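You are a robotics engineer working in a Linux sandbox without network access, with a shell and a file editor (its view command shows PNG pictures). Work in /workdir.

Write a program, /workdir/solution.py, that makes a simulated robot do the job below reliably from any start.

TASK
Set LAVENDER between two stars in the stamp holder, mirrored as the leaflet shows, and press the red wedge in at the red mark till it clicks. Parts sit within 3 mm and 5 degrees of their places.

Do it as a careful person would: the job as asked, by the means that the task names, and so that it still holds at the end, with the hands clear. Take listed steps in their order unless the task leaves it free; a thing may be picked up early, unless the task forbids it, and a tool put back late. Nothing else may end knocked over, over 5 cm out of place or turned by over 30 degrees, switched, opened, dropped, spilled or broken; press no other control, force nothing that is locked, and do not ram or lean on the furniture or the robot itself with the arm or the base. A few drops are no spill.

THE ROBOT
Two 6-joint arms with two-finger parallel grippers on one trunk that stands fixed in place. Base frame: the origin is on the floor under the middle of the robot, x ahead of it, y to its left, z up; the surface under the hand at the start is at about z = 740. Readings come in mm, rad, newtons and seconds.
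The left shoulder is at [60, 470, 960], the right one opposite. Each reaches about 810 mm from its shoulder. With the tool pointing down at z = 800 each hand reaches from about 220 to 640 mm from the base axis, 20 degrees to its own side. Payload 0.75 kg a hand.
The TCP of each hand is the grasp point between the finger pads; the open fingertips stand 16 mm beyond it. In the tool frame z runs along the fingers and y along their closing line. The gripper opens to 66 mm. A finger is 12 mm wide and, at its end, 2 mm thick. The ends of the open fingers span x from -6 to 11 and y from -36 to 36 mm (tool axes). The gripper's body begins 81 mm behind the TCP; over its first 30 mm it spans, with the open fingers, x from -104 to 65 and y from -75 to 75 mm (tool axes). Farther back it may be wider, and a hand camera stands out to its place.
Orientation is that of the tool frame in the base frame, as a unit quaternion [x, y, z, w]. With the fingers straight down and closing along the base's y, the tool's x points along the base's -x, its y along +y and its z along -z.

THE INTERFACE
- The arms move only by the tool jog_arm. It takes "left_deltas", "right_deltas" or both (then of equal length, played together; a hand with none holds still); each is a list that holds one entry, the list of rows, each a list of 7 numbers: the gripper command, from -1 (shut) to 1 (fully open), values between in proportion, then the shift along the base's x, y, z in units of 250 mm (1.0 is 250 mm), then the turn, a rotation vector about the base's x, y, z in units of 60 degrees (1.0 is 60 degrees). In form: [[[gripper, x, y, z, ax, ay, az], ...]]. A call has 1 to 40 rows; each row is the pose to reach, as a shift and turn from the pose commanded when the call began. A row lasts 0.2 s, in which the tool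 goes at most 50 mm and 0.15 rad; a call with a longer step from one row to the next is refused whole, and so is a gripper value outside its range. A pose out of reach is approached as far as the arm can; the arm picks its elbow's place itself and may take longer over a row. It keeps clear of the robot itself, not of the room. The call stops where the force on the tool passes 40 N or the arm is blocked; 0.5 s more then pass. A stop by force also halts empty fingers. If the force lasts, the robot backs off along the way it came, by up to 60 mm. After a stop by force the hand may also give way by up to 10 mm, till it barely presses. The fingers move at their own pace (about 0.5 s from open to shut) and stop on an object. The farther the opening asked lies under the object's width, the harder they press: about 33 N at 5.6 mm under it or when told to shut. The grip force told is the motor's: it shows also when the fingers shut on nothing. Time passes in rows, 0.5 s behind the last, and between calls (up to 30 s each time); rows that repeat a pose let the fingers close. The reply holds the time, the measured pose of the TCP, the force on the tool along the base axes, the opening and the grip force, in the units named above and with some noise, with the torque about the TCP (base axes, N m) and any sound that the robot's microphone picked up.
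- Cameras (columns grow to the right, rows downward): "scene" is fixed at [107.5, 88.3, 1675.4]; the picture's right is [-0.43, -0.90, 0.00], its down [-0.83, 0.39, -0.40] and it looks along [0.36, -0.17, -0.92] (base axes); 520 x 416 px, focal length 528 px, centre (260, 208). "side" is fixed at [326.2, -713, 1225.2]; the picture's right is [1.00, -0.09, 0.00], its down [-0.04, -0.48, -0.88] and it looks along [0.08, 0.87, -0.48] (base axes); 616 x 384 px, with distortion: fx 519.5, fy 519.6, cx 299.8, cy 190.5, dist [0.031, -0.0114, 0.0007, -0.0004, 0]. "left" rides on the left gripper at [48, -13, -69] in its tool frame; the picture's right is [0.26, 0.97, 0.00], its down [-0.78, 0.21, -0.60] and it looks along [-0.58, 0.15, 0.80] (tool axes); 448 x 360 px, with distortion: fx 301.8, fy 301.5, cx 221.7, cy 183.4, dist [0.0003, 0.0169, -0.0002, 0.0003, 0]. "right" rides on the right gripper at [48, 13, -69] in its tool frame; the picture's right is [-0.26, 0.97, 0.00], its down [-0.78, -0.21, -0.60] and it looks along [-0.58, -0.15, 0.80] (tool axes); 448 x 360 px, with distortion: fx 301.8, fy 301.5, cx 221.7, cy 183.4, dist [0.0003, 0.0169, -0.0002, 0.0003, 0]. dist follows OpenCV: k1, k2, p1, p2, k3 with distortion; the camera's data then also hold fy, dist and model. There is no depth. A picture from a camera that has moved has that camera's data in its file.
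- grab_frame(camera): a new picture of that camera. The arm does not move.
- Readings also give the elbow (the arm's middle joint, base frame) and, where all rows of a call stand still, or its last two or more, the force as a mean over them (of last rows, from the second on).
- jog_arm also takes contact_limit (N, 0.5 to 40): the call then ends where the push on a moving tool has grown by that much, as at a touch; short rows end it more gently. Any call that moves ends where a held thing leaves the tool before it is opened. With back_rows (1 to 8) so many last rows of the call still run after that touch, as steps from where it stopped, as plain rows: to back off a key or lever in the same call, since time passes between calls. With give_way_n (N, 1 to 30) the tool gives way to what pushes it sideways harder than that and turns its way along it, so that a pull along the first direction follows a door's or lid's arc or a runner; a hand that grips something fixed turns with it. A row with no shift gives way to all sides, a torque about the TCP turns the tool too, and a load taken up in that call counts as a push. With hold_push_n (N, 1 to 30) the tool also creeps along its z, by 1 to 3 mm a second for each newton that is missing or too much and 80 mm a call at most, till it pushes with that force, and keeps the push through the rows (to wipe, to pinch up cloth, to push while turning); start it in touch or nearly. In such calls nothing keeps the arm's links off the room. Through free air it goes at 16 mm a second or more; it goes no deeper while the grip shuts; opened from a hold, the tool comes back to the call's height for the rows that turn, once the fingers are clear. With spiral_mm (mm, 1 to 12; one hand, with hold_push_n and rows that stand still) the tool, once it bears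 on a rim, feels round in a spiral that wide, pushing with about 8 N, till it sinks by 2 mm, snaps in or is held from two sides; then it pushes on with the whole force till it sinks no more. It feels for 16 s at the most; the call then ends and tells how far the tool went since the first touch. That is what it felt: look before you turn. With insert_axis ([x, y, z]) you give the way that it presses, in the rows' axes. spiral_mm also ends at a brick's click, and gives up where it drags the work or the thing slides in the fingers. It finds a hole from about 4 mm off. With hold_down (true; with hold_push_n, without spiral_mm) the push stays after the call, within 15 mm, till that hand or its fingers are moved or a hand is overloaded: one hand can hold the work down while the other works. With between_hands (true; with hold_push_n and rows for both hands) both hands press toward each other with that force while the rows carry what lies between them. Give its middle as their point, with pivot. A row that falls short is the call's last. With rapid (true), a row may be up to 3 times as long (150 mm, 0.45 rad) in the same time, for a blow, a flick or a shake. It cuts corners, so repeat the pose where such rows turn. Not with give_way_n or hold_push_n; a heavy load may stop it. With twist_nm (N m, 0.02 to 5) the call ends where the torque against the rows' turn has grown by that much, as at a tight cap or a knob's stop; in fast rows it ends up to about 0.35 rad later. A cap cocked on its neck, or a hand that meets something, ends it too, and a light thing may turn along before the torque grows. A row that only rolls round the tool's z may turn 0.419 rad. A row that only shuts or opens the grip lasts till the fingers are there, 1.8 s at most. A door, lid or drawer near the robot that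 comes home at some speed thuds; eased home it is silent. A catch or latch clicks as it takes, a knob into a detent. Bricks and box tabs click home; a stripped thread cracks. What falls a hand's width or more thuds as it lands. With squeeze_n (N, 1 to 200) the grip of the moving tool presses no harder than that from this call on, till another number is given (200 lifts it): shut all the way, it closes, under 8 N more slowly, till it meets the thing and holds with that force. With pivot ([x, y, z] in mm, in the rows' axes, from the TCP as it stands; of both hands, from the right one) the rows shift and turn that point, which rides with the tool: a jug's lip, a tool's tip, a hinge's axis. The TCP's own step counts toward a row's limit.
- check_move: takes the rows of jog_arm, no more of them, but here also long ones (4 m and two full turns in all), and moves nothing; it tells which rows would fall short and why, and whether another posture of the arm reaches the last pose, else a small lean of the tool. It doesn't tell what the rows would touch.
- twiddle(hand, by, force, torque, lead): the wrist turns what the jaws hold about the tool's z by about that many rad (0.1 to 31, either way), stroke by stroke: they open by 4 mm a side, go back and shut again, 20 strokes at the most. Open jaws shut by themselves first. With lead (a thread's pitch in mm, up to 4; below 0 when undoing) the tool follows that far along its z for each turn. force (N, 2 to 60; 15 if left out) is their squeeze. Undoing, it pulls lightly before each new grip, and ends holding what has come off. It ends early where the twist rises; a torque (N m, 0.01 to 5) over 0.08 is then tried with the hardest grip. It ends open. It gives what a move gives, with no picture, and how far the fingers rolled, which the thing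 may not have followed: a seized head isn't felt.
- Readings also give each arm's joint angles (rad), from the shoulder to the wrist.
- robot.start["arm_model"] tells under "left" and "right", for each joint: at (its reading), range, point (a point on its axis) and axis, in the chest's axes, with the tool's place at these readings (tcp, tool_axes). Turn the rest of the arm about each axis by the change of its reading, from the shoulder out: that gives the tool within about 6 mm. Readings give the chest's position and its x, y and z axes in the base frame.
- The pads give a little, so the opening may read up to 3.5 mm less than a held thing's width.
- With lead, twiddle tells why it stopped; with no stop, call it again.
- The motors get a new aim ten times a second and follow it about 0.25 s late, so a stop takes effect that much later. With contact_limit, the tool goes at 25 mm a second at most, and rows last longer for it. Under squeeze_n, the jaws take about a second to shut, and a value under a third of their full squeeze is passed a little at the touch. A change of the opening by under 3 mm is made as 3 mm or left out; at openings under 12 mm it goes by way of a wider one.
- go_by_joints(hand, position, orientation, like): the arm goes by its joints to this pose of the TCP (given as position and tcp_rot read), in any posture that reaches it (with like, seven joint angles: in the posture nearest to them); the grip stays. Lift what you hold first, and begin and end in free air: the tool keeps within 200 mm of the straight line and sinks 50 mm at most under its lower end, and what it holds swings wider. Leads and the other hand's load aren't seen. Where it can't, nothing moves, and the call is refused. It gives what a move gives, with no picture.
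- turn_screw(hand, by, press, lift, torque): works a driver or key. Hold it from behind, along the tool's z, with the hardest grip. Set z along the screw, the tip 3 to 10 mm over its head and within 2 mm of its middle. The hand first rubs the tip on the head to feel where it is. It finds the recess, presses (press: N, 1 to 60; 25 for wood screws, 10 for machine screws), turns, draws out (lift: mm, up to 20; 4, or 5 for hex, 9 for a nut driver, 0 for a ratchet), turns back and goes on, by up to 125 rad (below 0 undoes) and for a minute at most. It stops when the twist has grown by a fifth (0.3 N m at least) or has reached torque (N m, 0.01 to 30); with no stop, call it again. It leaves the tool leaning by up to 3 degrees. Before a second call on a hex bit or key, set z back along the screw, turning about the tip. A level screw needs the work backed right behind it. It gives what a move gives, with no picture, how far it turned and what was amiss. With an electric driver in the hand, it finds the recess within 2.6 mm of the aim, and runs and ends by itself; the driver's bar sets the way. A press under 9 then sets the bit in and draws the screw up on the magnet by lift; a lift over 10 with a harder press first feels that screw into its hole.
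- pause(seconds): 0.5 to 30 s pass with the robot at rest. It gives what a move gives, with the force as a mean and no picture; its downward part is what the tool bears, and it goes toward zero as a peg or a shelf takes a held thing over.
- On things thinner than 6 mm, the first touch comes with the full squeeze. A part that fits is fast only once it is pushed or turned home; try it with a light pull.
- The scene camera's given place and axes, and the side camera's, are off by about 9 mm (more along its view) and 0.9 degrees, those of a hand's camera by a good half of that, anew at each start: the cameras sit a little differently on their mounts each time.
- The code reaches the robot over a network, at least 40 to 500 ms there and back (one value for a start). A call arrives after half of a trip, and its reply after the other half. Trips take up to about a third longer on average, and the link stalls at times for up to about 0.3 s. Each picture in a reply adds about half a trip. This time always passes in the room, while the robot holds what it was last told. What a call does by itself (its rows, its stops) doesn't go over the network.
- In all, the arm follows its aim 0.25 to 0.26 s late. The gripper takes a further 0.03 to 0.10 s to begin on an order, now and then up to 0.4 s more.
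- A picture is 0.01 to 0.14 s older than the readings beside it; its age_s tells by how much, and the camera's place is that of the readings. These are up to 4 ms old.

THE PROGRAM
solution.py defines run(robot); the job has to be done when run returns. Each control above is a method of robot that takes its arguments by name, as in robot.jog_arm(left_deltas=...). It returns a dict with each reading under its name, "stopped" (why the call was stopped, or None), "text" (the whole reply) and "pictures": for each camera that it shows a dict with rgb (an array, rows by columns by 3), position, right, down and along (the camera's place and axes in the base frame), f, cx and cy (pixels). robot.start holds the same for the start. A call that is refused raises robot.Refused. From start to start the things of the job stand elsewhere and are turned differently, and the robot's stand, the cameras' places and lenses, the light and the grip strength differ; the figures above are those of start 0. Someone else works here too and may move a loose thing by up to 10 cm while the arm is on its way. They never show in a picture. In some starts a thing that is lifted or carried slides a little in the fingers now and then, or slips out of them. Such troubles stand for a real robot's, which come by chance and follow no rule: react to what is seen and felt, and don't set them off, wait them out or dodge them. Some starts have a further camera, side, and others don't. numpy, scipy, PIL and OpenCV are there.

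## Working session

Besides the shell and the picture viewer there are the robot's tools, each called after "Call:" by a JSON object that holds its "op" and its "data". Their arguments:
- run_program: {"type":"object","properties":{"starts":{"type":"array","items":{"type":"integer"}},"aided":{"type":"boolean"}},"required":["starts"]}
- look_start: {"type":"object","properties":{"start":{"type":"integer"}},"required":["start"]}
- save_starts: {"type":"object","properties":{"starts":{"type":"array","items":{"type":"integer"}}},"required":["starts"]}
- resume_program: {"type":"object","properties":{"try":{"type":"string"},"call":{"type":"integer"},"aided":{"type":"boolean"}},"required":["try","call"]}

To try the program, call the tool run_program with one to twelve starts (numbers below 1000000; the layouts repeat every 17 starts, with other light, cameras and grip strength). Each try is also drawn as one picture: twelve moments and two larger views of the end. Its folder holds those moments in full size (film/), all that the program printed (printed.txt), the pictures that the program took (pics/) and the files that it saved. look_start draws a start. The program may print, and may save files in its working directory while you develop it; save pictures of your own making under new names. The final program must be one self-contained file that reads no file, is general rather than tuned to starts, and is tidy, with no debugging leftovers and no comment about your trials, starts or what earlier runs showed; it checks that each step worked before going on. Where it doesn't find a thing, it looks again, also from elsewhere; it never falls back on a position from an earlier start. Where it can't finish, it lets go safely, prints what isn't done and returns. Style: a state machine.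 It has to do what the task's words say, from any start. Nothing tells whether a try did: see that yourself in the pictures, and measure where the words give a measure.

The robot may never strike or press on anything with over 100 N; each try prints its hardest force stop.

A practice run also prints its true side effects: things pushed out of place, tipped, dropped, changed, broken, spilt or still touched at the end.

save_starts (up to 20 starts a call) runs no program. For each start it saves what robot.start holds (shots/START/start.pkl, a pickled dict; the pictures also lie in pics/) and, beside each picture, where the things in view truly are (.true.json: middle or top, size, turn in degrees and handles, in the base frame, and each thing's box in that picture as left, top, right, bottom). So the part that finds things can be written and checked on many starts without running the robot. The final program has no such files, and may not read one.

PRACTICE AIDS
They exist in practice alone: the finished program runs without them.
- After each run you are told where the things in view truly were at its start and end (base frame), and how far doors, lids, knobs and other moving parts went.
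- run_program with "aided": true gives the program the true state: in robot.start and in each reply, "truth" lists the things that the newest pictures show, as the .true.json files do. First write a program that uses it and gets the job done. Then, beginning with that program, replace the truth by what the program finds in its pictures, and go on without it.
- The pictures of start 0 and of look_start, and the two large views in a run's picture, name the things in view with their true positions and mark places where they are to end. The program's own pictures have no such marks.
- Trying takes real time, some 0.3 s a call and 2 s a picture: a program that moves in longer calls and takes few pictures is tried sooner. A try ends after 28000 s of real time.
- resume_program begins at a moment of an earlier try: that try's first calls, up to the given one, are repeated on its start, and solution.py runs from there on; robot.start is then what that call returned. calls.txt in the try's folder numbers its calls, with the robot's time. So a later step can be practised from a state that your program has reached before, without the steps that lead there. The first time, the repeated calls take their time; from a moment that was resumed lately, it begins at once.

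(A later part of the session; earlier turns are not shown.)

```bash
cd /workdir && sed -n 300,570p src/p6_job.py; cat src/harness.py src/faults.py
```

```text
            arm.move(raised(arm.tool(), HOVER - 12))
            return State.CHOOSE
        arm.approach(tool(), 2.5)
        dbg('   pick miss', step_between(arm.tool(), tool())[:3])
        arm.set_opening(0.0)
        if not grasp.width - 4 < arm.width < grasp.width + 1.5:
            dbg('   width', arm.width, grasp.width)
            arm.shunned.append(arm.joints)
            world.doubt(body, 5, 0.3)
            body.forget()
            raise Setback("the fingers didn't get hold")
        world.remove(body)
        self.target = self.move.target
        self.lift(arm, body, frame(grasp.tool[:3, :3].T, (inv(arm.tool()) @ body.pose)[:3, 3] * (1, 0, 1)))
        return State.CARRY

    def fish(self):
        """Grabs a thing that lies anyhow on the holder or against another, to put it on a free part of the table."""
        world = self.world
        view = self.view_of(self.stray, 160, [])
        for body in world.loose():
            if math.dist(body.position[:2], self.stray[:2]) < (12 if body.posed else 40):
                world.remove(body)
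        blobs = [(norm(view.project(self.stray) - blob.middle) / view.scale(self.stray), blob)
                 for blob in (world.leftovers(view) if view else ())]
        distance, blob = min(blobs, key=lambda entry: entry[0], default=(math.inf, None))
        if distance > 45:
            return State.CHOOSE
        self.holder_in_doubt = True
        middle, yaws = plan_hold(world, blob)
        body = Body(blob.material, middle)
        grab = plan_grab(world, body, yaws)
        if grab is None:
            raise Setback("a stray part can't be reached")
        arm, tool = grab
        dbg('   grab', arm.hand, apply(inv(world.holder.pose), apply(tool, PAD_MIDDLE)), tool[:3, 2], tool[:3, 1])
        arm.opening = GRAB_OPENING
        self.travel(arm, hover_over(raised(tool, 10)))
        self.look(arm)
        arm.approach(raised(tool, 12), 3)
        arm.approach(raised(tool, -1))
        arm.set_opening(0.0)
        if world.holder:
            world.doubt(world.holder, 2.0, DEG)
        if not EMPTY_WIDTH < arm.width < 40:
            arm.shunned.append(arm.joints)
            raise Setback("the fingers didn't get hold of a stray part")
        upright = rot_z(math.atan2(tool[1, 1], tool[0, 1]) - math.pi / 2)
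        self.target = None
        self.lift(arm, body, inv(tool) @ frame(upright, apply(tool, PAD_MIDDLE) + (0, 0, body.half[2] - 11)))
        return State.CARRY

    def carry(self):
        """Decides where the held thing goes, from how it really sits in the fingers."""
        world, body = self.world, self.world.held
        if self.target is not None and self.target[2, 3] > RIM_Z:
            if (world.holder and self.insertions < 2 and self.is_wanted(body) and not self.needs_regrasp()
                    and any(self.cost_of_placing(goal) < math.inf for goal, _ in self.slot_goals(body))):
                return State.INSERT
            self.regrasps, self.target = self.regrasps + 1, None
        if self.target is None or self.cost_of_placing(self.target) == math.inf:
            self.target = self.place_on_table()
        return State.SET_DOWN

    def set_down(self):
        world, body, target = self.world, self.world.held, self.target
        arm = body.arm
        self.travel(arm, hover_over(target @ inv(body.seat)))
        self.look(arm)
        if (self.cost_of_placing(target) == math.inf
                or any(other.distances(target[None, :3, 3])[0] < 22 for other in world.bodies)):
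            self.target = None
            return State.CARRY
        arm.approach(raised(target, 10) @ inv(body.seat))
        arm.move(raised(target, -1.5) @ inv(body.seat), pace=0.1)
        body.pose = nudged(target, step_between(target, arm.tool() @ body.seat) * (1, 1, 0, 0, 0, 1))
        dbg('   set down miss', step_between(target, arm.tool() @ body.seat) * [1, 1, 1, 57, 57, 57])
        world.add(body, *((2.5, 3 * DEG) if body.posed else (10.0, 0.3)))
        body.seen_from.clear()
        self.release(arm)
        self.look(arm)
        return State.CHOOSE

    def insert(self):
        world, body = self.world, self.world.held
        arm, place = body.arm, place_along_slot(len(world.row))
        side = np.sign(apply(inv(world.holder.pose), SHOULDER[arm.hand])[1])

        def tool(x, across, depth, tilt=0.0):
            edge = frame(rot_x(-side * tilt), (x, side * across, HOLDER_HALF[2] - depth))
            return world.holder.pose @ edge @ frame(position=(0, -side, 1) * body.half) @ inv(body.seat)

        def within_reach(x, leeway=0):
            """The first place from x on, or else just before x, where the arm can hold the thing in the slot."""
            onward = np.arange(x, max(x, SLOT_HALF_LENGTH - 3 * BLOCK_HALF[0]) + 1, 2)
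            for there in (*onward, *(x - np.arange(leeway + 1))):
                if arm.reaches(tool(there, body.half[1], 9)) is not None:
                    return there
            raise Setback("the slot is out of reach")

        def entrance():
            """Where along the slot the thing waits above it and where it goes in."""
            snug = max(place, world.row[-1].seat[0, 3] + BLOCK_HALF[0] + body.half[0]) if world.row else place
            gap = min(ENTRY_GAP, (SLOT_HALF_LENGTH - body.half[0] - snug) / 2)
            x = within_reach(snug + gap, gap - 4)
            return max(x, snug + ENTRY_GAP - 1), x

        def is_held_up(pose, allowance):
            return arm.tool()[2, 3] > pose[2, 3] + allowance

        self.insertions += 1
        for each in self.arms.values():
            each.clicked = False
        self.travel(arm, raised(tool(entrance()[0], *OVER_SLOT), 24))
        self.look_at_holder(arm)
        dbg('   ', rel(world, body))
        if self.needs_regrasp():
            return State.CARRY
        over, entry = entrance()
        arm.approach(tool(over, *OVER_SLOT))
        if is_held_up(tool(over, *OVER_SLOT), 6):
            return self.insert_again(arm)
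        self.look_at_holder(arm)
        dbg('   ', rel(world, body))
        if self.needs_regrasp():
            return State.CARRY
        if norm(step_between(arm.tool(), tool(entry, *OVER_SLOT))[:2]) > 1.5:
            arm.approach(tool(entry, *OVER_SLOT))
            dbg('   again', rel(world, body))
        depth = depth_in_slot(body)
        arm.move(*(tool(entry, *stage) for stage in TO_THE_WALL), pace=0.08)
        dbg('   wall', rel(world, body))
        arm.move(*(tool(entry, *stage) for stage in INTO_SLOT), tool(entry, body.half[1], depth), pace=0.08)
        dbg('   in', round(depth, 1), rel(world, body))
        h0 = world.holder.pose  # dbg
        if is_held_up(tool(entry, body.half[1], depth), 4):
            return self.insert_again(arm)
        world.doubt(world.holder, 2.0, DEG)
        if body.material == WOOD:
            place = within_reach(place - 2) + 2
            arm.move(tool(place - 2, body.half[1], depth), pace=0.08)
            dbg('   slid', rel(world, body))
            # A block that is let go while it presses on its neighbour may spring over.
            eased = (inv(world.holder.pose) @ arm.tool() @ body.seat)[0, 3] + 1
            arm.move(tool(eased, body.half[1], depth), pace=0.08)
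            dbg('   eased', rel(world, body))
        world.add_to_row(body, seat_in_slot(body, place))
        self.release(arm)
        view = self.look(arm)
        dbg('   holder moved', step_between(h0, world.holder.pose) * [1, 1, 1, 57, 57, 57])
        self.searches, self.regrasps, self.may_fish = 0, 0, False
        seated = [world.is_seated(view, thing) for thing in world.row[-2:]]
        self.holder_in_doubt = not all(seated) or len(world.row) == len(ROW)
        return State.CHOOSE

    def inspect(self):
        """Looks the holder over: the row ends at the first thing that is seen amiss, and all else is stray."""
        world, views, seen_from = self.world, [], []
        spots = grid(range(-90, 91, 30), (0,), (HOLDER_HALF[2] + 10,))
        unconfirmed, amiss, unseen = list(world.row), [], np.ones(len(spots), bool)
        while (unconfirmed or unseen.any()) and len(views) < 5:
            x = 0.65 * [*spots[unseen, 0], *(body.seat[0, 3] for body in unconfirmed)][0] if views else 0.0
            view = self.view_of(apply(world.holder.pose, (x, 0, HOLDER_HALF[2])), 200, seen_from)
            if view is None:
                break
            views.append(view)
            verdicts = {body: world.is_seated(view, body) for body in unconfirmed}
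            unconfirmed = [body for body in unconfirmed if not verdicts[body]]
            amiss = [body for body in unconfirmed if body in amiss or verdicts[body] is not None]
            unseen &= ~view.shows(apply(world.holder.pose, spots), 25)
        if amiss:
            del world.row[world.row.index(amiss[0]):]
        strays = [view.on_plane(blob.middle, RIM_Z + 10)[0]
                  for view in views for blob in world.leftovers(view) if world.on_holder(blob)]
        self.stray = max(strays, key=lambda point: point @ world.holder.pose[:3, 0], default=None)
        dbg('   inspected', len(world.row), 'views', len(views), 'strays', [apply(inv(world.holder.pose), p).round() for p in strays])
        if not all(arm.surveyed for arm in self.arms.values()):
            return State.SURVEY
        self.holder_in_doubt = False
        return State.FISH if strays else State.CHOOSE

    def press(self):
        """Presses on the middle of the wedge with the shut fingertips, harder step by step, till it clicks."""
        world, wedge = self.world, self.world.row[-1]

        def top():
            return apply(world.holder.pose @ wedge.seat, (0, 0, wedge.half[2]))

        def tool(height=0.0):
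            return shifted(from_top, top() + self.press_aim + (0, 0, height))

        def miss():
            return step_between(tool(), arm.tool())[:3]

        self.presses += 1
        plan = plan_press(world, wedge, top())
        if plan is None or self.presses > MOST_PRESSES:
            self.trouble = "the wedge can't be pressed home"
            return State.FINISH
        arm, from_top = plan
        arm.opening = FULL_OPENING
        self.travel(arm, tool(45))
        seated = world.is_seated(self.look_at_holder(arm), wedge)
        if not seated and (seated is not None or self.presses == 1):
            raise Setback("the wedge isn't seen in its place")
        arm.opening = 0.0
        arm.approach(tool(18), 1.5)
        self.look(arm)
        arm.approach(tool(12), 1.5)
        arm.move(tool(-2), pace=0.08)
        dbg('   touch', arm.hand, len(self.robot.log), miss() @ world.holder.pose[:3, :3], arm.reply[arm.hand + '_wrist_force'])
        for force in PRESS_FORCES:
            if not arm.clicked and -4 < miss()[2] < 9.5 and norm(miss()[:2]) < 4:
                arm.push_down(force, -0.7 * miss() * (1, 1, 0))
                dbg('   press', force, miss() @ world.holder.pose[:3, :3], arm.reply[arm.hand + '_wrist_force'], arm.clicked)
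        drift = miss()
        arm.push_down(0)
        arm.move(raised(arm.tool(), HOVER))
        if self.is_locked():
            return State.FINISH
        # A wedge that is pressed off its middle leans over and takes the fingertips along.
        self.press_aim = np.clip(self.press_aim - 0.3 * drift * (1, 1, 0), -2.5, 2.5)
        if abs(drift[2]) > 4:
            world.row.pop()
        raise Setback("the wedge didn't click")

    def recover(self):
        """Takes the arms out of the way and looks at everything anew."""
        world = self.world
        if world.held and world.held.arm.width < EMPTY_WIDTH:
            world.held = None
        for arm in self.arms.values():
            if arm is self.active or not arm.command_known:
                if not self.is_loaded(arm):
                    arm.set_opening(min(arm.width + SPARE_OPENING, FULL_OPENING))
                arm.move(raised(arm.tool(), 25))
                self.park(arm)
        world.scan()
        self.target, self.holder_in_doubt = None, True
        return State.FINISH if self.setbacks > MOST_SETBACKS else State.CARRY if world.held else State.CHOOSE

    def finish(self):
        """Says what isn't done, puts down what is still held and takes the hands away."""
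        world = self.world
        if not self.is_locked():
            print(f"Not done: {min(len(world.row), len(ROW))} of {len(ROW)} blocks are set and the wedge "
                  f"hasn't clicked; {self.trouble}.")
        with contextlib.suppress(Setback):
            if world.held:
                self.target = self.place_on_table()
                self.set_down()
        if world.held:
            arm = world.held.arm
            self.park(arm)
            world.everything()
            arm.move(raised(arm.tool(), TABLE_Z - world.held.corners()[:, 2].min()), pace=0.1)
            self.release(arm)
        if self.active:
            self.park(self.active)
        world.scan()  # dbg
        return State.DONE


def run(robot):
    Job(robot).run()


# ======== dev harness
import pickle, traceback, time as _time
np.set_printoptions(precision=2, suppress=True, linewidth=200)
_LOGF = open('dev.txt', 'w')
_SNAP = {}
def dbg(*a):
    print(*a, file=_LOGF, flush=True)
class _Rec:
    def __init__(s, r):
        s._r = r; s.start = r.start; s.Refused = r.Refused; s.log = [('start', {}, s._strip(r.start))]; s.truth = {}
    def _strip(s, o):
        o = dict(o)
        if o.get('pictures'):
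            o['pictures'] = {c: dict(p, rgb=cv2.imencode('.png', p['rgb'])[1]) for c, p in o['pictures'].items()}
        return o
    def __getattr__(s, n):
        f = getattr(s._r, n)
        def g(**k):
            o = f(**k)
            s.log.append((n, k, s._strip(o)))
            if o.get('truth'): s.truth = o['truth']
            if n != 'grab_frame':
                extra = [l for l in o['text'].split('\n') if any(w in l.lower() for w in ('reach', 'sound', 'click', 'thud', 'heard', 'left the', 'slip'))]
                if o['stopped'] or extra: dbg('   !! call', len(s.log) - 1, o['stopped'], extra)
            return o
        return g
def _snap(w):
    import copy
    def body(b): return copy.deepcopy({k: (v.hand if k == 'arm' and v else v) for k, v in b.__dict__.items() if k != 'shape'})
    w.everything()
    return dict(bodies=[body(b) for b in w.bodies], row=[body(b) for b in w.row], held=body(w.held) if w.held else None,
                errors=w.errors.copy(), covariance=w.covariance.astype(np.float64).copy(), leaflet=w.leaflet, last=dict(w.last_posture),
                mounts={h: a.mount for h, a in w.arms.items()}, gains={c.name: c.gains for c in [w.scene_camera] + [a.camera for a in w.arms.values()] if c.balanced})
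_look, _scan = World.look, World.scan
def _yaw(p): return math.degrees(math.atan2(p[1, 0], p[0, 0]))
def _dlook(self, arm):
    e0 = arm.errors.copy(); s0 = _snap(self)
    v = _look(self, arm)
    d = step_between(true_tool(arm.hand, arm.joints, e0), arm.tool())
    n = len(self.robot.log) - 1
    _SNAP[n] = (s0, _snap(self), v.pose)
    dbg('  look', n, arm.hand, 'corr', d[:3].round(1), (d[3:] / DEG).round(1), 'sup', ' '.join(f"{b.letter or ['','?','H','W'][b.material]}{s:.1f}" for b, s in v.supports.items()),
        'n', len(self.bodies))
    return v
def _dscan(self):
    s0 = _snap(self)
    v = _scan(self)
    n = len(self.robot.log) - 1
    _SNAP[n] = (s0, _snap(self), None if v is None else v.pose)
    dbg('  scan', n, 'n', len(s0['bodies']), '->', len(self.bodies))
    return v
World.look, World.scan = _dlook, _dscan
def show(w):
    dbg('MAP', ' '.join(f"{b.letter or ['', '?', 'H', 'W'][b.material]}({b.position[0]:.0f},{b.position[1]:.0f}{'' if b.upright else ',lying' if b.posed else ',unposed'}{',%.2f' % b.certainty if b.material != BROWN else ''})" for b in w.bodies))
def rel(w, body):
    w.everything()
    L = inv(w.holder.pose) @ body.pose
    s = step_between(np.eye(4), L)
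    bottom = apply(L, (0, 0, -body.half[2])) - (0, 0, 17)
    return f"bottom {bottom.round(1)} turn {(s[3:] / DEG).round(1)} F {body.arm.reply[body.arm.hand + '_wrist_force']}"
def restore(robot, snap):
    """a World from a snapshot"""
    w = World(robot); w.robot = robot
    for c in [w.scene_camera] + [a.camera for a in w.arms.values()]:
        if c.name in snap.get('gains', {}): c.gains, c.balanced = snap['gains'][c.name], True
        elif c.name != 'scene': c.balanced = True
    def body(d):
        b = Body(d['material'], (0, 0)); b.__dict__.update(d)
        if b.arm: b.arm = w.arms[b.arm]
        return b
    w.bodies, w.row, w.held = [body(d) for d in snap['bodies']], [body(d) for d in snap['row']], snap['held'] and body(snap['held'])
    w.errors[:], w.covariance, w.leaflet, w.last_posture = snap['errors'], snap['covariance'].copy(), snap['leaflet'], dict(snap['last'])
    w.holder = next((b for b in w.bodies if b.material == BROWN), None)
    for h, a in w.arms.items(): a.mount, a.mount_known = snap['mounts'][h], True
    return w
_run = run
def run(robot):
    r = _Rec(robot)
    try:
        _run(r)
    except Exception:
        traceback.print_exc(); dbg(traceback.format_exc())
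    finally:
        pickle.dump(r.log, open('log.pkl', 'wb')); pickle.dump(_SNAP, open('snap.pkl', 'wb'))


# ======== dev fault injection: made-up colour casts, and drops made by opening the fingers on the way
_MODES = MODES_HERE
_job_init = Job.__init__
def _finit(self, robot):
    _job_init(self, robot)
    rng = np.random.default_rng(int(abs(sum(robot.start['left_position']) + sum(robot.start['right_position'])) * 1000) + int(robot.start['pictures']['scene']['rgb'].sum()) % 1000)
    raw = robot._r
    class Faulty:
        start, Refused = raw.start, raw.Refused
        def __getattr__(s, n): return getattr(raw, n)
    f = robot._r = Faulty()
    if 'cast' in _MODES:
        t = {c: rng.choice([-1, -0.5, 0.5, 1]) for c in ('scene', 'left', 'right')}
        dbg('FAULT cast', t)
        def grab_frame(camera):
            o = raw.grab_frame(camera=camera); p = o['pictures'][camera]
            p['rgb'] = np.clip(p['rgb'] * np.array([1.45, .9, .69]) ** t[camera], 0, 255).astype(np.uint8)
            return o
        f.grab_frame = grab_frame
    if 'drop' in _MODES:
        when = set(rng.choice(14, 2, replace=False)); count = [0]; seen = [None]
        def jog_arm(**k):
            held = self.world.held
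            key = next(x for x in k if x.endswith('_deltas')); rows = k[key][0]
            if held and key.startswith(held.arm.hand) and len(rows) > 5 and self.travelling and seen[0] is not self.first_seat:
                seen[0] = self.first_seat; count[0] += 1
                if count[0] - 1 in when:
                    i = int(rng.integers(1, len(rows)))
                    o = raw.jog_arm(**{key: [rows[:i] + [[0.2, *rows[i - 1][1:]]] * 3 + [[-1, *rows[i - 1][1:]]] * 4]})
                    dbg('SETBACK FAULT drop', held.letter, o[held.arm.hand + '_position'], [l for l in o['text'].split('\n') if 'heard' in l])
                    return dict(o, stopped='the held thing left the tool')
            return raw.jog_arm(**k)
        f.jog_arm = jog_arm
    self.travelling = False
    travel = self.travel
    def marked(arm, tool):
        self.travelling = True
        try: travel(arm, tool)
        finally: self.travelling = False
    self.travel = marked
Job.__init__ = _finit
```

```bash
cd /workdir && cat src/p3_vision.py
```

```text
# ---------------------------------------------------------------- pictures

TABLE, WOOD, BROWN, RED, DARK, WHITE = range(6)
# What a material may look like, in shade or in glare, and what may be seen next to it.
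LOOKS = {WOOD: (WOOD, WHITE), RED: (RED, BROWN), BROWN: (BROWN, WOOD, RED, DARK, WHITE)}
BESIDE = {WOOD: (TABLE, BROWN, RED), RED: (TABLE, WOOD, BROWN, DARK, WHITE), BROWN: (TABLE,)}
TABLE_GREEN = np.array([0.91, 1.0, 0.86])


def sample(image, pixels, mode=cv2.INTER_LINEAR):
    return cv2.remap(image, np.ascontiguousarray(pixels, np.float32), None, mode, borderMode=cv2.BORDER_REPLICATE)


def square(size):
    return np.ones((size, size), np.uint8)


class Camera:
    """Takes pictures, with the white balance set by the first one that shows enough of the table."""

    def __init__(self, robot, name):
        self.robot, self.name = robot, name
        self.gains, self.balanced = np.ones(3), False

    def view(self):
        picture = self.robot.grab_frame(camera=self.name)["pictures"][self.name]
        if not self.balanced:
            self.balance(View(picture, self.gains))
        return View(picture, self.gains)

    def balance(self, view):
        points = grid(range(260, 620, 8), range(-600, 601, 8), (TABLE_Z,))
        points = points[view.shows(points)]
        if len(points) > 300:
            colours = sample(view.rgb, view.project(points)[None])[0]
            table = np.median(colours[colours[:, 1] > 0.7 * np.percentile(colours[:, 1], 85)], 0)
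            self.gains, self.balanced = TABLE_GREEN * table[1] / table, True


class View:
    """A picture with its camera's pose, and each pixel sorted by its colour relative to the green table's."""

    def __init__(self, picture, gains):
        self.rgb = (picture["rgb"] * gains).astype(np.float32)
        self.size = np.array(self.rgb.shape[1::-1])
        axes = np.column_stack([picture["right"], picture["down"], picture["along"]])
        self.pose = frame(Rotation.from_matrix(axes).as_matrix(), picture["position"])
        self.focal = np.array([picture["f"], picture.get("fy", picture["f"])], float)
        self.centre = np.array([picture["cx"], picture["cy"]], float)
        self.distortion = np.array(picture.get("dist", np.zeros(5)), float)

        smooth = cv2.GaussianBlur(self.rgb, (0, 0), 0.8) + 4
        red, blue = (np.log(smooth[..., channel] / smooth[..., 1]) for channel in (0, 2))
        light = smooth.mean(2)
        green = (red < 0) & (blue < 0) & (red + blue < -0.15) & (light > 45)
        if not green.any():
            green = light > 0
        level = np.median(light[green])
        red, blue, self.light = red - np.median(red[green]), blue - np.median(blue[green]), light / level
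        # Where one channel is burnt out, the other tells wood and paper from the table.
        burnt = cv2.GaussianBlur(picture["rgb"], (0, 0), 0.8) > 250
        red, blue = (np.where(burnt[..., 0], np.maximum(red, np.minimum(3.2 * abs(blue), 0.2)), red),
                     np.where(burnt[..., 2], np.maximum(blue, np.minimum(0.5 * red, 0.07)), blue))
        warm = (red - blue > np.where(self.light > 1.05, 0.17, 0.24)) & (red > 0.12)
        self.labels = np.select(
            [red + 1.2 * blue > 0.62, warm & ((red + 0.7 * blue > 0.23) | (self.light < 0.42)), warm,
             (red < 0.09) & (abs(blue) < 0.07) & (self.light > 0.33), self.light > 0.95],
            [RED, BROWN, WOOD, TABLE, WHITE], DARK).astype(np.uint8)
        self.surely_wood = (self.labels == WOOD) & (red - blue > 0.27)
        self.covered = np.zeros_like(self.labels)
        r, g, b = self.rgb.transpose(2, 0, 1) * (130 / level)
        self.colours = np.dstack([(r + 2 * g + b) / 4, 2 * (r - g), 1.2 * (g - b)]).astype(np.float32)

    @property
    def eye(self):
        return self.pose[:3, 3]

    def local(self, points):
        return (points - self.eye) @ self.pose[:3, :3]

    def pixels(self, local):
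        flat = local[..., :2] / np.maximum(local[..., 2:], 1)
        x, y = flat[..., :1], flat[..., 1:]
        r2 = np.minimum(x * x + y * y, 2)
        k1, k2, p1, p2, k3 = self.distortion
        skew = np.concatenate([2 * p1 * x * y + p2 * (r2 + 2 * x * x), 2 * p2 * x * y + p1 * (r2 + 2 * y * y)], -1)
        return (flat * (1 + r2 * (k1 + r2 * (k2 + r2 * k3))) + skew) * self.focal + self.centre

    def project(self, points):
        return self.pixels(self.local(points))

    def shows(self, points, margin=4):
        pixels = self.project(points)
        inside = (self.local(points)[:, 2] > 20) & (pixels > margin).all(1) & (pixels < self.size - margin).all(1)
        return inside & (sample(self.covered, pixels[None], cv2.INTER_NEAREST)[0] == 0)

    def on_plane(self, pixels, z):
        """Where the rays through these pixels meet the height z."""
        pixels = np.atleast_2d(pixels).astype(float)
        rays = np.c_[(pixels - self.centre) / self.focal, np.ones(len(pixels))]
        for _ in range(3):
            rays[:, :2] += (pixels - self.pixels(rays)) / self.focal
        rays = rays @ self.pose[:3, :3].T
        return self.eye + rays * (z - self.eye[2]) / np.minimum(rays[:, 2:], -1e-3)

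    def scale(self, point):
        """Pixels per mm at a point."""
        return self.focal[0] / max(self.local(point)[2], 1)

    def gradients(self, points, normals):
        """How far each point's pixel moves along its normal per mm that the point moves along x, y and z."""
        local = self.local(points)
        flat = normals * self.focal / local[:, 2:]
        return np.c_[flat, -(flat * local[:, :2]).sum(1) / local[:, 2]] @ self.pose[:3, :3].T

    def share(self, mask, *labels):
        return np.isin(self.labels[mask], labels).mean() if mask.any() else 0.0

    def silhouette(self, points):
        """The mask of the convex hull of these points, as far as it lies before the camera."""
        mask, local = np.zeros(self.labels.shape, np.uint8), self.local(points)
        ahead = local[:, 2] > 15
        if not ahead.any():
            return mask
        cuts = [a + (b - a) * (a[2] - 15) / (a[2] - b[2]) for a in local[ahead] for b in local[~ahead]]
        pixels = self.pixels(np.vstack([local[ahead], *cuts]))
        return cv2.fillConvexPoly(mask, cv2.convexHull(np.round(pixels * 8).astype(np.int32)), 1, shift=3)

    def patches(self, mask):
        """The patches of a mask that lie on the work area."""
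        mask = cv2.morphologyEx(mask.astype(np.uint8), cv2.MORPH_OPEN, square(3))
        outlines = cv2.findContours(mask, cv2.RETR_LIST, cv2.CHAIN_APPROX_SIMPLE)[0]
        blobs = [Blob(self, outline) for outline in outlines if cv2.contourArea(outline, True) < -20]
        return [blob for blob in blobs if (WORK_AREA[0] < blob.place()[:2]).all()
                and (blob.place()[:2] < WORK_AREA[1]).all() and blob.area() > 150
                and self.eye[2] - TABLE_Z > 0.35 * norm(self.eye - blob.place())]

    def islands(self):
        """The blocks and wedges that are seen whole, with the table all round them."""
        found = self.patches((self.labels != TABLE) | (cv2.dilate(self.covered, square(3)) > 0))
        return [blob for blob in found if 280 < blob.area() < 1700 and blob.fill > 0.85 and blob.material
                and (blob.hull > 0).all() and (blob.hull < self.size - 1).all()]


class Blob:
    """The convex hull of a patch of a picture."""

    def __init__(self, view, outline):
        self.view, self.hull = view, cv2.convexHull(outline)[:, 0]
        self.fill = cv2.contourArea(outline) / cv2.contourArea(self.hull)
        self.mask = cv2.fillConvexPoly(np.zeros(view.labels.shape, np.uint8), self.hull, 1)
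        rows, columns = np.nonzero(self.mask)
        self.count, self.middle = len(rows), np.array([columns.mean(), rows.mean()])
        shares = np.bincount(view.labels[rows, columns], minlength=6) / self.count
        self.material = RED if shares[RED] > 0.3 else WOOD if shares[WOOD] > 0.15 else None

    def on_table(self):
        """The share of the blob's surroundings that is table."""
        return self.view.share(cv2.dilate(self.mask, square(9)) > cv2.dilate(self.mask, square(5)), TABLE)

    def place(self):
        return self.view.on_plane(self.middle, TABLE_Z + 13)[0]

    def area(self):
        return self.count / self.view.scale(self.place()) ** 2


# ---------------------------------------------------------------- things and their edges

# The ways a box can rest, by the side that is up; the first is upright, the last upside down.
RESTS = [np.eye(3), rot_y(90 * DEG), rot_y(-90 * DEG), rot_x(90 * DEG), rot_x(-90 * DEG), rot_x(180 * DEG)]
CORNERS = grid((-1, 1), (-1, 1), (-1, 1))


def prism_edges(half, taper=None):
    """A box's edges as (start, end, normal, normal); a taper (inset, length) thins its lower end along x."""
    x, y, z = half
    right = [(x - taper[0], -z), (x, taper[1] - z), (x, z)] if taper else [(x, -z), (x, z)]
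    ring = np.array([(x, 0, z) for x, z in right] + [(-x, 0, z) for x, z in right[::-1]])
    sides = np.cross((0, 1, 0), np.roll(ring, -1, 0) - ring)
    sides /= norm(sides, axis=1, keepdims=True)
    ends = np.array([(0, -1.0, 0), (0, 1.0, 0)])
    across = [(*(corner + y * ends), sides[i - 1], sides[i]) for i, corner in enumerate(ring)]
    around = [(ring[i - 1] + y * end, ring[i] + y * end, sides[i - 1], end) for i in range(len(ring)) for end in ends]
    return np.array(across + around)


SHAPES = {WOOD: prism_edges(BLOCK_HALF), RED: prism_edges(WEDGE_HALF, WEDGE_TAPER), BROWN: prism_edges(HOLDER_HALF)}


class Body:
    """A letter block, the wedge or the holder."""

    def __init__(self, material, position):
        self.material, self.shape = material, SHAPES[material]
        self.half = self.shape[:, 0].max(0)
        self.pose = self.resting(np.eye(3), position)
        self.arm = self.seat = None
        self.grasp_pitch = 0.0
        self.seen_from = []
        self.forget()

    def forget(self):
        self.posed, self.letter, self.certainty, self.letter_end_seen = False, None, 0.0, 0.0

    @property
    def position(self):
        return self.pose[:3, 3]

    @property
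    def upright(self):
        return self.posed and self.pose[2, 2] > 0.9

    @property
    def understood(self):
        """Whether it is known how the thing rests and, for an upright block, what its letter is."""
        if self.material == WOOD and not self.upright:
            return self.posed and self.letter_end_seen > 0
        return self.posed and self.certainty > (0.1 if self.material == WOOD else 0.2)

    def extent(self):
        """Half the size of a box that surely holds the thing."""
        return self.half + (0, 0, LETTER_HEIGHT * (self.material == WOOD)) if self.posed else np.full(3, 15.0)

    def corners(self):
        return apply(self.pose, CORNERS * self.half)

    def resting(self, rotation, position):
        """The pose of standing on the table, so turned, at this x and y."""
        on_letter = self.material == WOOD and rotation[2, 2] < -0.9
        return frame(rotation, (*position[:2], TABLE_Z + abs(rotation[2]) @ self.half + on_letter * LETTER_HEIGHT))

    def hides(self, eye, points):
        """Which points lie behind the body, seen from the eye."""
        to_body = inv(self.pose)
        start = apply(to_body, eye)
        way = apply(to_body, points) - start + 1e-9
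        near, far = (-self.half - 0.8 - start) / way, (self.half + 0.8 - start) / way
        enter, leave = np.minimum(near, far).max(1), np.maximum(near, far).min(1)
        return (enter < leave) & (enter < 1) & (leave > 0)

    def distances(self, points):
        """How far each point lies outside the body, raised letter included; below zero inside."""
        grown = (0, 0, LETTER_HEIGHT / 2 * (self.material == WOOD))
        half = self.half + grown if self.posed else np.full(3, 18.0)
        beyond = abs(apply(inv(self.pose), points) - grown) - half
        return norm(np.maximum(beyond, 0), axis=1) + np.minimum(beyond.max(1), 0)

    def edge_points(self, view):
        """Points along the edges that face the camera: place, direction, way into the body, whether on the outline."""
        eye, found = apply(inv(self.pose), view.eye), []
        for edge in self.shape:
            middle, way, normals = edge[:2].mean(0), edge[1] - edge[0], edge[2:]
            facing = normals @ (eye - middle) / norm(eye - middle)
            outline, length = facing.min() <= 0, norm(way)
            if facing.max() <= 0 or not (outline or (facing.min() > 0.12 and normals[0] @ normals[1] < 0.9)):
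                continue
            count = int(min(1 + math.dist(*view.project(apply(self.pose, edge[:2]))) / 3, length / 2 + 8))
            inward = -normals[facing.argmin()] if outline else -normals.sum(0)
            found += [[*(edge[0] + way * i / (count + 1)), *(way / length), *inward, outline]
                      for i in range(1, count + 1)]
        found = np.array(found).reshape(-1, 10)
        return found[:, :3], found[:, 3:6], found[:, 6:9], found[:, 9] > 0


def find_steps(view, pixels, normals, reach, accept):
    """Searches along each normal for the strongest step in colour between two accepted labels.

    Returns the offset of the step in pixels and its strength, which is zero where there is none.
    """
    offsets = np.arange(-math.ceil(reach) - 3, math.ceil(reach) + 3.01, 0.5)
    line = pixels[:, None] + offsets[:, None] * normals[:, None]
    across = normals[:, None, ::-1] * (1, -1)
    colours = sum(sample(view.colours, line + side * across) for side in (-1, 0, 1)) / 3
    labels = sample(view.labels, line, cv2.INTER_NEAREST)
    contrast = norm(colours[:, 8:-4] + colours[:, 7:-5] - colours[:, 4:-8] - colours[:, 5:-7], axis=2) / 3
    before, here, after = contrast[:, :-2], contrast[:, 1:-1], contrast[:, 2:]
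    usable = (here >= before) & (here > after) & (here > 5) & accept(labels[:, 2:-12], labels[:, 12:-2])
    usable &= sample(view.covered, line, cv2.INTER_NEAREST)[:, 7:-7] == 0
    offsets = offsets[7:-7]
    best = (here * usable * np.exp(-0.5 * (offsets / reach) ** 2)).argmax(1)
    pick = np.arange(len(best)), best
    bend = np.minimum(before[pick] - 2 * here[pick] + after[pick], -1e-6)
    return offsets[best] + np.clip(0.25 * (before[pick] - after[pick]) / bend, -0.5, 0.5), here[pick] * usable[pick]


class Edges:
    """The edges of one body as found in a picture, within reach (pixels) of where they are expected."""

    def __init__(self, view, body, others, reach):
        self.view, self.body, self.reach = view, body, reach
        points, directions, inward, outline = body.edge_points(view)
        world, turn = apply(body.pose, points), body.pose[:3, :3]
        pixels = view.project(world)
        tangents = view.project(world + 0.1 * directions @ turn.T) - pixels
        normals = tangents[:, ::-1] * (1, -1) / (norm(tangents, axis=1, keepdims=True) + 1e-9)
        normals *= -np.sign(((view.project(world + 0.1 * inward @ turn.T) - pixels) * normals).sum(1))[:, None]
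        seen = view.shows(world)
        far = view.eye + 3 * (world - 1.5 * inward @ turn.T - view.eye)
        for other in others:
            if other is not body and seen.any():
                seen &= ~other.hides(view.eye, world)
                if other.material == body.material:
                    seen &= ~(outline & other.hides(view.eye, far))
        self.points, self.normals, self.outline = points[seen], normals[seen], outline[seen]
        self.pixels, self.weights, self.expected = pixels[seen], np.zeros(seen.sum()), 0
        if seen.any():
            self.search()

    def search(self):
        looks, behind = LOOKS[self.body.material], BESIDE[self.body.material]
        if self.body.arm:
            looks += (BROWN,)  # in the gripper's shade

        def accept(inside, outside):
            beyond = np.where(self.outline[:, None], np.isin(outside, behind) & (inside != outside),
                              np.isin(outside, looks))
            return np.isin(inside, looks) & beyond
        background = sample(self.view.labels, (self.pixels + 3 * self.normals)[None], cv2.INTER_NEAREST)[0]
        self.expected = (self.outline & np.isin(background, (*behind, self.body.material))).sum()
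        offsets, strength = find_steps(self.view, self.pixels, self.normals, self.reach, accept)
        self.pixels = self.pixels + (offsets + 0.2 * self.outline)[:, None] * self.normals
        self.weights = np.minimum(strength / 20, 1) * np.where(self.outline, 1, 0.5)

    def misses(self):
        return ((self.view.project(apply(self.body.pose, self.points)) - self.pixels) * self.normals).sum(1)

    def support(self, tolerance=1.3):
        """The share of the expected outline that is found where the body is thought to be."""
        return ((self.weights > 0) & self.outline & (abs(self.misses()) < tolerance)).sum() / max(self.expected, 8)

    def agreement(self):
        """Like support, but stricter and for all edges."""
        return ((self.weights > 0) * np.exp(-0.5 * (self.misses() / 0.6) ** 2)).sum() / max(len(self.points), 8)

    def equations(self):
        """The misses, their weights, and their slopes by a step of the body and by a step of the camera."""
        world, misses = apply(self.body.pose, self.points), self.misses()
        gradients = self.view.gradients(world, self.normals)
        weights = (self.weights / max(0.7, 0.2 * self.reach) / (1 + (misses / (0.35 * self.reach)) ** 2)) ** 2
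        return (misses, weights, np.c_[gradients, np.cross(world - self.body.position, gradients)],
                -np.c_[gradients, np.cross(world - self.view.eye, gradients)])


def narrowing(reach):
    """Search distances in pixels, from this one down to the finest."""
    return [max(2.0, reach * 0.6 ** i) for i in range(max(0, math.ceil(math.log(reach / 2, 1 / 0.6))) + 2)]


def fit_body(view, body, others, spread, reach, axes=np.eye(3)):
    """Moves a body onto its edges in a picture; spread is the prior doubt of shift and turn along these axes."""
    start, basis = body.pose, np.kron(np.eye(2), axes) * spread
    x = np.zeros(6)
    for distance in narrowing(reach):
        edges = Edges(view, body, others, distance)
        for _ in range(2):
            misses, weights, by_body, _ = edges.equations()
            by_x = by_body @ basis
            x -= np.linalg.solve(by_x.T * weights @ by_x + np.eye(6), by_x.T * weights @ misses + x)
            body.pose = nudged(start, basis @ x)
    return edges.support()


def fit_mount(view, hand, opening):
    """Finds from the fingers' outline how the camera sits on the gripper; None if they aren't seen clearly."""
    lines = [np.linspace(*line, count) for line, count in zip(FINGER_OUTLINE, (24, 8, 24))]
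    points = np.vstack([(line + (0, opening / 2, 0)) * (1, side, 1) for side in (1, -1) for line in lines])
    directions = np.vstack([np.gradient(line, axis=0) * (1, side, 1) for side in (1, -1) for line in lines])
    middles = np.c_[np.ones(len(points)), np.sign(points[:, 1]) * (opening / 2 + 3), np.full(len(points), 4)]
    spread, best = np.r_[[3.5] * 3, [0.005] * 3], (0.6, None)
    view.labels, view.covered = np.where(view.light < 0.68, DARK, TABLE).astype(np.uint8), 0 * view.covered
    for x in np.c_[grid((0, -1.2, 1.2), (0, -1.2, 1.2), (0,)), np.zeros((9, 3))]:
        for reach in narrowing(24):
            view.pose = nudged(CAMERA_MOUNT[hand], spread * x)
            pixels = view.project(points)
            normals = (view.project(points + directions) - pixels)[:, ::-1] * (1, -1)
            normals /= norm(normals, axis=1, keepdims=True)
            normals *= np.sign(((pixels - view.project(middles)) * normals).sum(1))[:, None]
            offsets, strength = find_steps(view, pixels, normals, reach,
                                           lambda inside, outside: (inside == DARK) & (outside == TABLE))
            found = (strength > 8) & view.shows(points)
            weights = found / (0.3 * reach * (1 + (offsets / (0.35 * reach)) ** 2)) ** 2
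            gradients = view.gradients(points, normals)
            by_x = np.c_[gradients, np.cross(points - view.eye, gradients)] * spread
            x = x - np.linalg.solve(by_x.T * weights @ by_x + np.eye(6), by_x.T * weights @ offsets + x)
        score = (found & (abs(offsets) < 0.6)).sum() / view.shows(points).sum()
        if score > best[0]:
            best = (score, nudged(CAMERA_MOUNT[hand], spread * x))
    return best[1]


# ---------------------------------------------------------------- reading letters

LETTER_GRID = np.dstack(np.meshgrid(np.arange(-7.25, 7.3, 0.25), np.arange(-10.25, 10.3, 0.25)))


def draw_letter(strokes):
    image = np.zeros(LETTER_GRID.shape[:2], np.float32)
    for stroke in strokes:
        for a, b in zip(np.array(stroke), np.array(stroke[1:])):
            t = np.clip((LETTER_GRID - a) @ (b - a) / ((b - a) @ (b - a)), 0, 1)
            image = np.maximum(image, np.clip(5.1 - 4 * norm(LETTER_GRID - a - t[..., None] * (b - a), axis=2), 0, 1))
    return image.astype(np.float32)


LETTERS = {(letter, turned): draw_letter([np.array(stroke) * (-1 if turned else 1) for stroke in strokes])
           for letter, strokes in STROKES.items() for turned in (False, True)
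           if not (turned and letter in SAME_WHEN_TURNED)}


def match_letters(view, pose, slack=1.0, keys=LETTERS):
    """How well each letter, as it is or turned by half, matches the top of a block; also where it lies on it."""
    pad = round(slack * 4)
    flat = np.dstack(np.meshgrid(*((np.arange(n + 2 * pad) - (n - 1) / 2 - pad) / 4 for n in LETTER_GRID.shape[1::-1])))
    points = apply(pose, np.dstack([flat, np.full(flat.shape[:2], BLOCK_HALF[2] + LETTER_HEIGHT / 2)]))
    darkness = -np.log(sample(view.rgb[..., 0], view.project(points)) + 10)
    eye = apply(inv(pose), view.eye) - (0, 0, BLOCK_HALF[2])
    lean = 4 * LETTER_HEIGHT * eye[:2] / max(eye[2], 0.3 * norm(eye))
    matches = {}
    for key in keys:
        layers = [cv2.warpAffine(LETTERS[key], np.c_[np.eye(2), lean * height], LETTER_GRID.shape[1::-1])
                  for height in (-0.5, 0, 0.5)]
        template = cv2.GaussianBlur(np.max(layers, 0), (0, 0), 1 + 2.5 / view.scale(pose[:3, 3]))
        _, score, _, place = cv2.minMaxLoc(cv2.matchTemplate(darkness, template, cv2.TM_CCOEFF_NORMED))
        matches[key] = (score, (np.array(place) - pad) / 4)
    return matches
```

```bash
cd /workdir && grep -v "^  look" runs/032_start2006/dev.txt | head -90 | cut -c1-260; cat see.py
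```

```text
STATE PREPARE 1
  scan 5 n 0 -> 15
STATE SURVEY 6
STATE CHOOSE 32
MAP H(526,5) N(355,-210,0.24) L(350,-146,0.36) W(334,-48,lying,0.54) D(299,260,0.63) V(344,55,0.10) E(403,20,0.41) T(446,-193,0.34) *(433,-49,0.31) E(468,-147,0.34) P(440,103,0.21) *(428,278,0.49) M(445,199,0.32) A(517,246,0.11) R(617,-66,0.13)
MOVE * [428. 278. 753.] left 12 cost 1.1 spare 5 to [512.  79. 775.]
STATE PICK 56
   pick miss [-0.83  0.16 -0.4 ]
   held first [1.96 1.  ] best [1.96 1.   0.46]
STATE CARRY 67
STATE INSERT 67
   held first [1.92 0.98] best [1.92 0.98 0.09]
    bottom [-67.2   3.8  31.9] turn [12.3 -0.2 -0.1] F [0.8, -0.8, 1.9]
   held first [1.94 1.  ] best [1.94 1.   0.05]
    bottom [-70.5   2.7   8.3] turn [12.  -0.5  0. ] F [1.1, -2.0, 1.5]
   wall bottom [-71.4  -0.5  -1. ] turn [12.2 -0.2  0.2] F [7.8, -7.1, -2.5]
   in 11.5 bottom [-72.1  -0.8 -12.9] turn [-0.3 -0.1 -0.1] F [-6.8, 5.2, 1.2]
   slid bottom [-79.7  -0.3 -10.5] turn [ 0.  -0.1 -0.3] F [7.4, -5.5, -2.5]
   eased bottom [-79.5  -0.1 -12. ] turn [ 0.  -0.1  0.1] F [-5.4, 4.2, 0.9]
   holder moved [-0.38  0.9   0.    0.    0.    0.17]
   row * 0.99 at -77.5 -0.25
STATE CHOOSE 83
MAP H(525,6) N(355,-210,0.24) L(350,-146,0.36) W(334,-48,lying,0.54) D(299,260,0.63) V(344,55,0.10) E(403,20,0.41) T(446,-192,0.34) *(433,-49,0.31) E(468,-147,0.34) P(440,104,0.21) M(445,199,0.28) A(517,246,0.11) R(616,-65,0.13)
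MOVE R [616. -65. 753.] right 45 cost 15.4 spare 5 to [350. 140. 753.]
STATE PICK 83
STATE CHOOSE 89
MAP H(525,6) N(355,-210,0.24) L(350,-146,0.36) W(334,-48,lying,0.54) D(299,260,0.63) V(344,55,0.10) E(403,20,0.41) T(446,-192,0.34) *(433,-49,0.31) E(468,-147,0.34) P(440,103,0.21) M(445,199,0.28) A(517,246,0.11)
STATE SEARCH 89
  scan 91 n 13 -> 14
STATE CHOOSE 105
STATE INSPECT 105
   row * 0.97 at -77.2 -0.5
   inspected 1 views 1 strays []
STATE CHOOSE 108
MAP H(525,6) N(355,-210,0.24) L(350,-146,0.36) W(334,-48,lying,0.54) D(299,260,0.63) V(344,55,0.10) E(403,20,0.41) T(446,-192,0.34) *(433,-49,0.31) E(468,-147,0.34) P(440,103,0.21) M(445,199,0.28) A(517,246,0.11) ?(635,24,unposed,0.00)
STATE SEARCH 108
  scan 110 n 14 -> 14
STATE CHOOSE 138
STATE INSPECT 138
   row * 0.98 at -77.5 -0.5
   inspected 1 views 2 strays []
STATE CHOOSE 147
MAP H(525,6) N(355,-210,0.24) L(350,-146,0.36) W(334,-48,lying,0.29) D(299,260,0.63) V(344,55,0.10) E(403,20,0.41) T(446,-192,0.70) *(433,-49,0.30) E(468,-147,0.47) P(440,104,0.23) M(445,199,0.31) A(517,246,0.11) ?(635,24,unposed,0.00)
STATE FISH 147
STATE CHOOSE 150
MAP H(525,6) N(355,-210,0.24) L(350,-146,0.36) W(334,-48,lying,0.29) D(299,260,0.63) V(344,55,0.10) E(403,20,0.41) T(446,-192,0.70) *(433,-49,0.30) E(468,-147,0.47) P(440,104,0.23) M(445,199,0.31) A(517,246,0.11)
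STATE SEARCH 150
  scan 152 n 13 -> 14
STATE CHOOSE 210
STATE INSPECT 210
   row * 0.98 at -77.5 -0.5
   inspected 1 views 2 strays []
STATE CHOOSE 219
MAP H(525,6) N(355,-211,0.17) L(350,-146,0.32) W(334,-48,lying,0.32) D(299,260,0.43) V(344,55,0.10) E(403,20,0.41) T(446,-193,0.30) *(433,-49,0.29) E(468,-147,0.21) P(440,104,0.16) M(445,199,0.14) A(517,246,0.10) ?(636,24,unposed,0.00)
STATE FISH 219
STATE CHOOSE 222
MAP H(525,6) N(355,-211,0.17) L(350,-146,0.32) W(334,-48,lying,0.32) D(299,260,0.43) V(344,55,0.10) E(403,20,0.41) T(446,-193,0.30) *(433,-49,0.29) E(468,-147,0.21) P(440,104,0.16) M(445,199,0.14) A(517,246,0.10)
STATE SEARCH 222
  scan 224 n 13 -> 14
STATE CHOOSE 252
STATE INSPECT 252
   row * 0.98 at -77.5 -0.5
   inspected 1 views 2 strays []
STATE CHOOSE 261
MAP H(525,6) N(355,-211,0.17) L(350,-146,0.32) W(334,-48,lying,0.32) D(299,260,0.43) V(344,55,0.10) E(403,20,0.41) T(446,-193,0.68) *(433,-49,0.30) E(468,-147,0.46) P(440,104,0.25) M(445,199,0.32) A(517,246,0.10) ?(636,23,unposed,0.00)
STATE FISH 261
SETBACK a stray part can't be reached
STATE RECOVER 264
  scan 268 n 13 -> 14
STATE CHOOSE 269
STATE INSPECT 269
   row * 0.98 at -77.2 -0.5
   inspected 1 views 1 strays []
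STATE CHOOSE 273
MAP H(525,6) N(355,-211,0.17) L(350,-146,0.32) W(334,-48,lying,0.32) D(299,260,0.43) V(344,55,0.10) E(403,20,0.41) T(446,-193,0.68) *(433,-49,0.30) E(468,-147,0.46) P(440,104,0.25) M(445,199,0.32) A(517,246,0.10) ?(636,24,unposed,0.00)
STATE SEARCH 279
  scan 281 n 14 -> 14
STATE CHOOSE 343
STATE INSPECT 343
   row * 0.98 at -77.5 -0.5
   inspected 1 views 2 strays []
STATE CHOOSE 352
MAP H(525,6) N(355,-211,0.18) L(350,-146,0.32) W(334,-48,lying,0.33) D(299,260,0.45) V(344,55,0.10) E(402,20,0.26) T(446,-193,0.30) *(433,-49,0.26) E(468,-147,0.18) P(440,104,0.17) M(445,199,0.10) A(517,246,0.14) ?(636,24,unposed,0.00)
STATE FISH 352
SETBACK a stray part can't be reached
STATE RECOVER 355
  scan 359 n 13 -> 14
STATE CHOOSE 360
STATE INSPECT 360
   row * 0.97 at -77.0 -0.5
"""see.py RUN calls... [labels|redo|raw|before]: overlays of the map after these looks -> v/a.png. redo: rerun the look with the present code"""
import sys,pickle,os,cv2,numpy as np,glob,copy
run=glob.glob('/workdir/runs/'+sys.argv[1])[0]; draw=[int(a) for a in sys.argv[2:] if a.isdigit()]
log=pickle.load(open(run+'/log.pkl','rb'))
snap=pickle.load(open(run+'/snap.pkl','rb')) if os.path.exists(run+'/snap.pkl') else {}
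os.makedirs('/tmp/rp',exist_ok=True); os.chdir('/tmp/rp')
if os.path.exists('/workdir/v/a.png'): os.remove('/workdir/v/a.png')
exec(compile(open('/workdir/solution.py').read(),'/workdir/solution.py','exec'))
dbg=print
def un(o):
    o=dict(o)
    if o.get('pictures'): o['pictures']={c:dict(p,rgb=cv2.imdecode(p['rgb'],1)) for c,p in o['pictures'].items()}
    return o
class Mock:
    class Refused(Exception): pass
    def __init__(s,n):
        s.n=n; s.log=[0]*(n+1); k=n-1
        while log[k][0]=='grab_frame': k-=1
        s.start=un(log[k][2])
    def pause(s,**k): return s.start
    def grab_frame(s,**k): return un(log[s.n][2])
PAL=np.array([[80,160,80],[120,210,240],[30,70,130],[0,0,255],[40,40,40],[255,255,255]],np.uint8)
def picture(w,v,n,sc=1.5):
    base=PAL[v.labels] if 'labels' in sys.argv else v.rgb[...,::-1].astype(np.uint8)
    im=cv2.resize(base,None,fx=sc,fy=sc,interpolation=cv2.INTER_CUBIC)
    f=lambda p:tuple(int(x) for x in np.clip((p+0.5)*sc-0.5,-5000,5000)*16)
    for b in w.everything() if w else ():
        P,_,_,o=b.edge_points(v)
        if not len(P): continue
        W=apply(b.pose,P)
        for other in w.everything():
            if other is not b and len(W): W=W[~other.hides(v.eye,W)]
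        if len(W):
            for p in v.project(W[v.local(W)[:,2]>15]): cv2.circle(im,f(p),9,(255,255,0) if b.posed else (255,0,255),-1,cv2.LINE_AA,4)
        if v.local(b.position)[2]>20 and b not in w.row: cv2.putText(im,b.letter or '',tuple(x//16+14 for x in f(v.project(b.position))),0,.5,(0,0,255),1)
    for c in cv2.findContours(v.covered,cv2.RETR_EXTERNAL,cv2.CHAIN_APPROX_SIMPLE)[0]: cv2.polylines(im,[(c*sc).astype(np.int32)],True,(0,255,255),1)
    cv2.putText(im,str(n),(5,20),0,.7,(255,255,255),2)
    return cv2.resize(im,(672,540))
def state(n,mode=None):
    cam=log[n][1]['camera']; r=Mock(n)
    if n not in snap or 'raw' in sys.argv: return None,Camera(r,cam).view()
    redo='redo' in sys.argv or mode=='redo'
    w=restore(r,copy.deepcopy(snap[n][0 if redo or 'before' in sys.argv or mode=='before' else 1]))
    if redo: v=w.scan() if cam=='scene' else w.look(w.arms[cam])
    elif cam=='scene':
        v=Camera(r,cam).view()
        if snap[n][2] is not None: v.pose=snap[n][2]
    else: v=w.arms[cam].picture()
    return w,v
if draw:
    ims=[]
    for n in draw:
        w,v=state(n)
        if os.environ.get('X'): exec(open('/workdir/'+os.environ['X']).read())
        ims.append(picture(w,v,n))
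    c=3 if len(ims)>4 or len(ims)==3 else 2 if len(ims)>1 else 1
    while len(ims)%c: ims.append(ims[0]*0)
    out=np.vstack([np.hstack(ims[i:i+c]) for i in range(0,len(ims),c)])
    if c==3: out=cv2.resize(out,None,fx=0.75,fy=0.75,interpolation=cv2.INTER_AREA)
    cv2.imwrite('/workdir/v/a.png',out)
```

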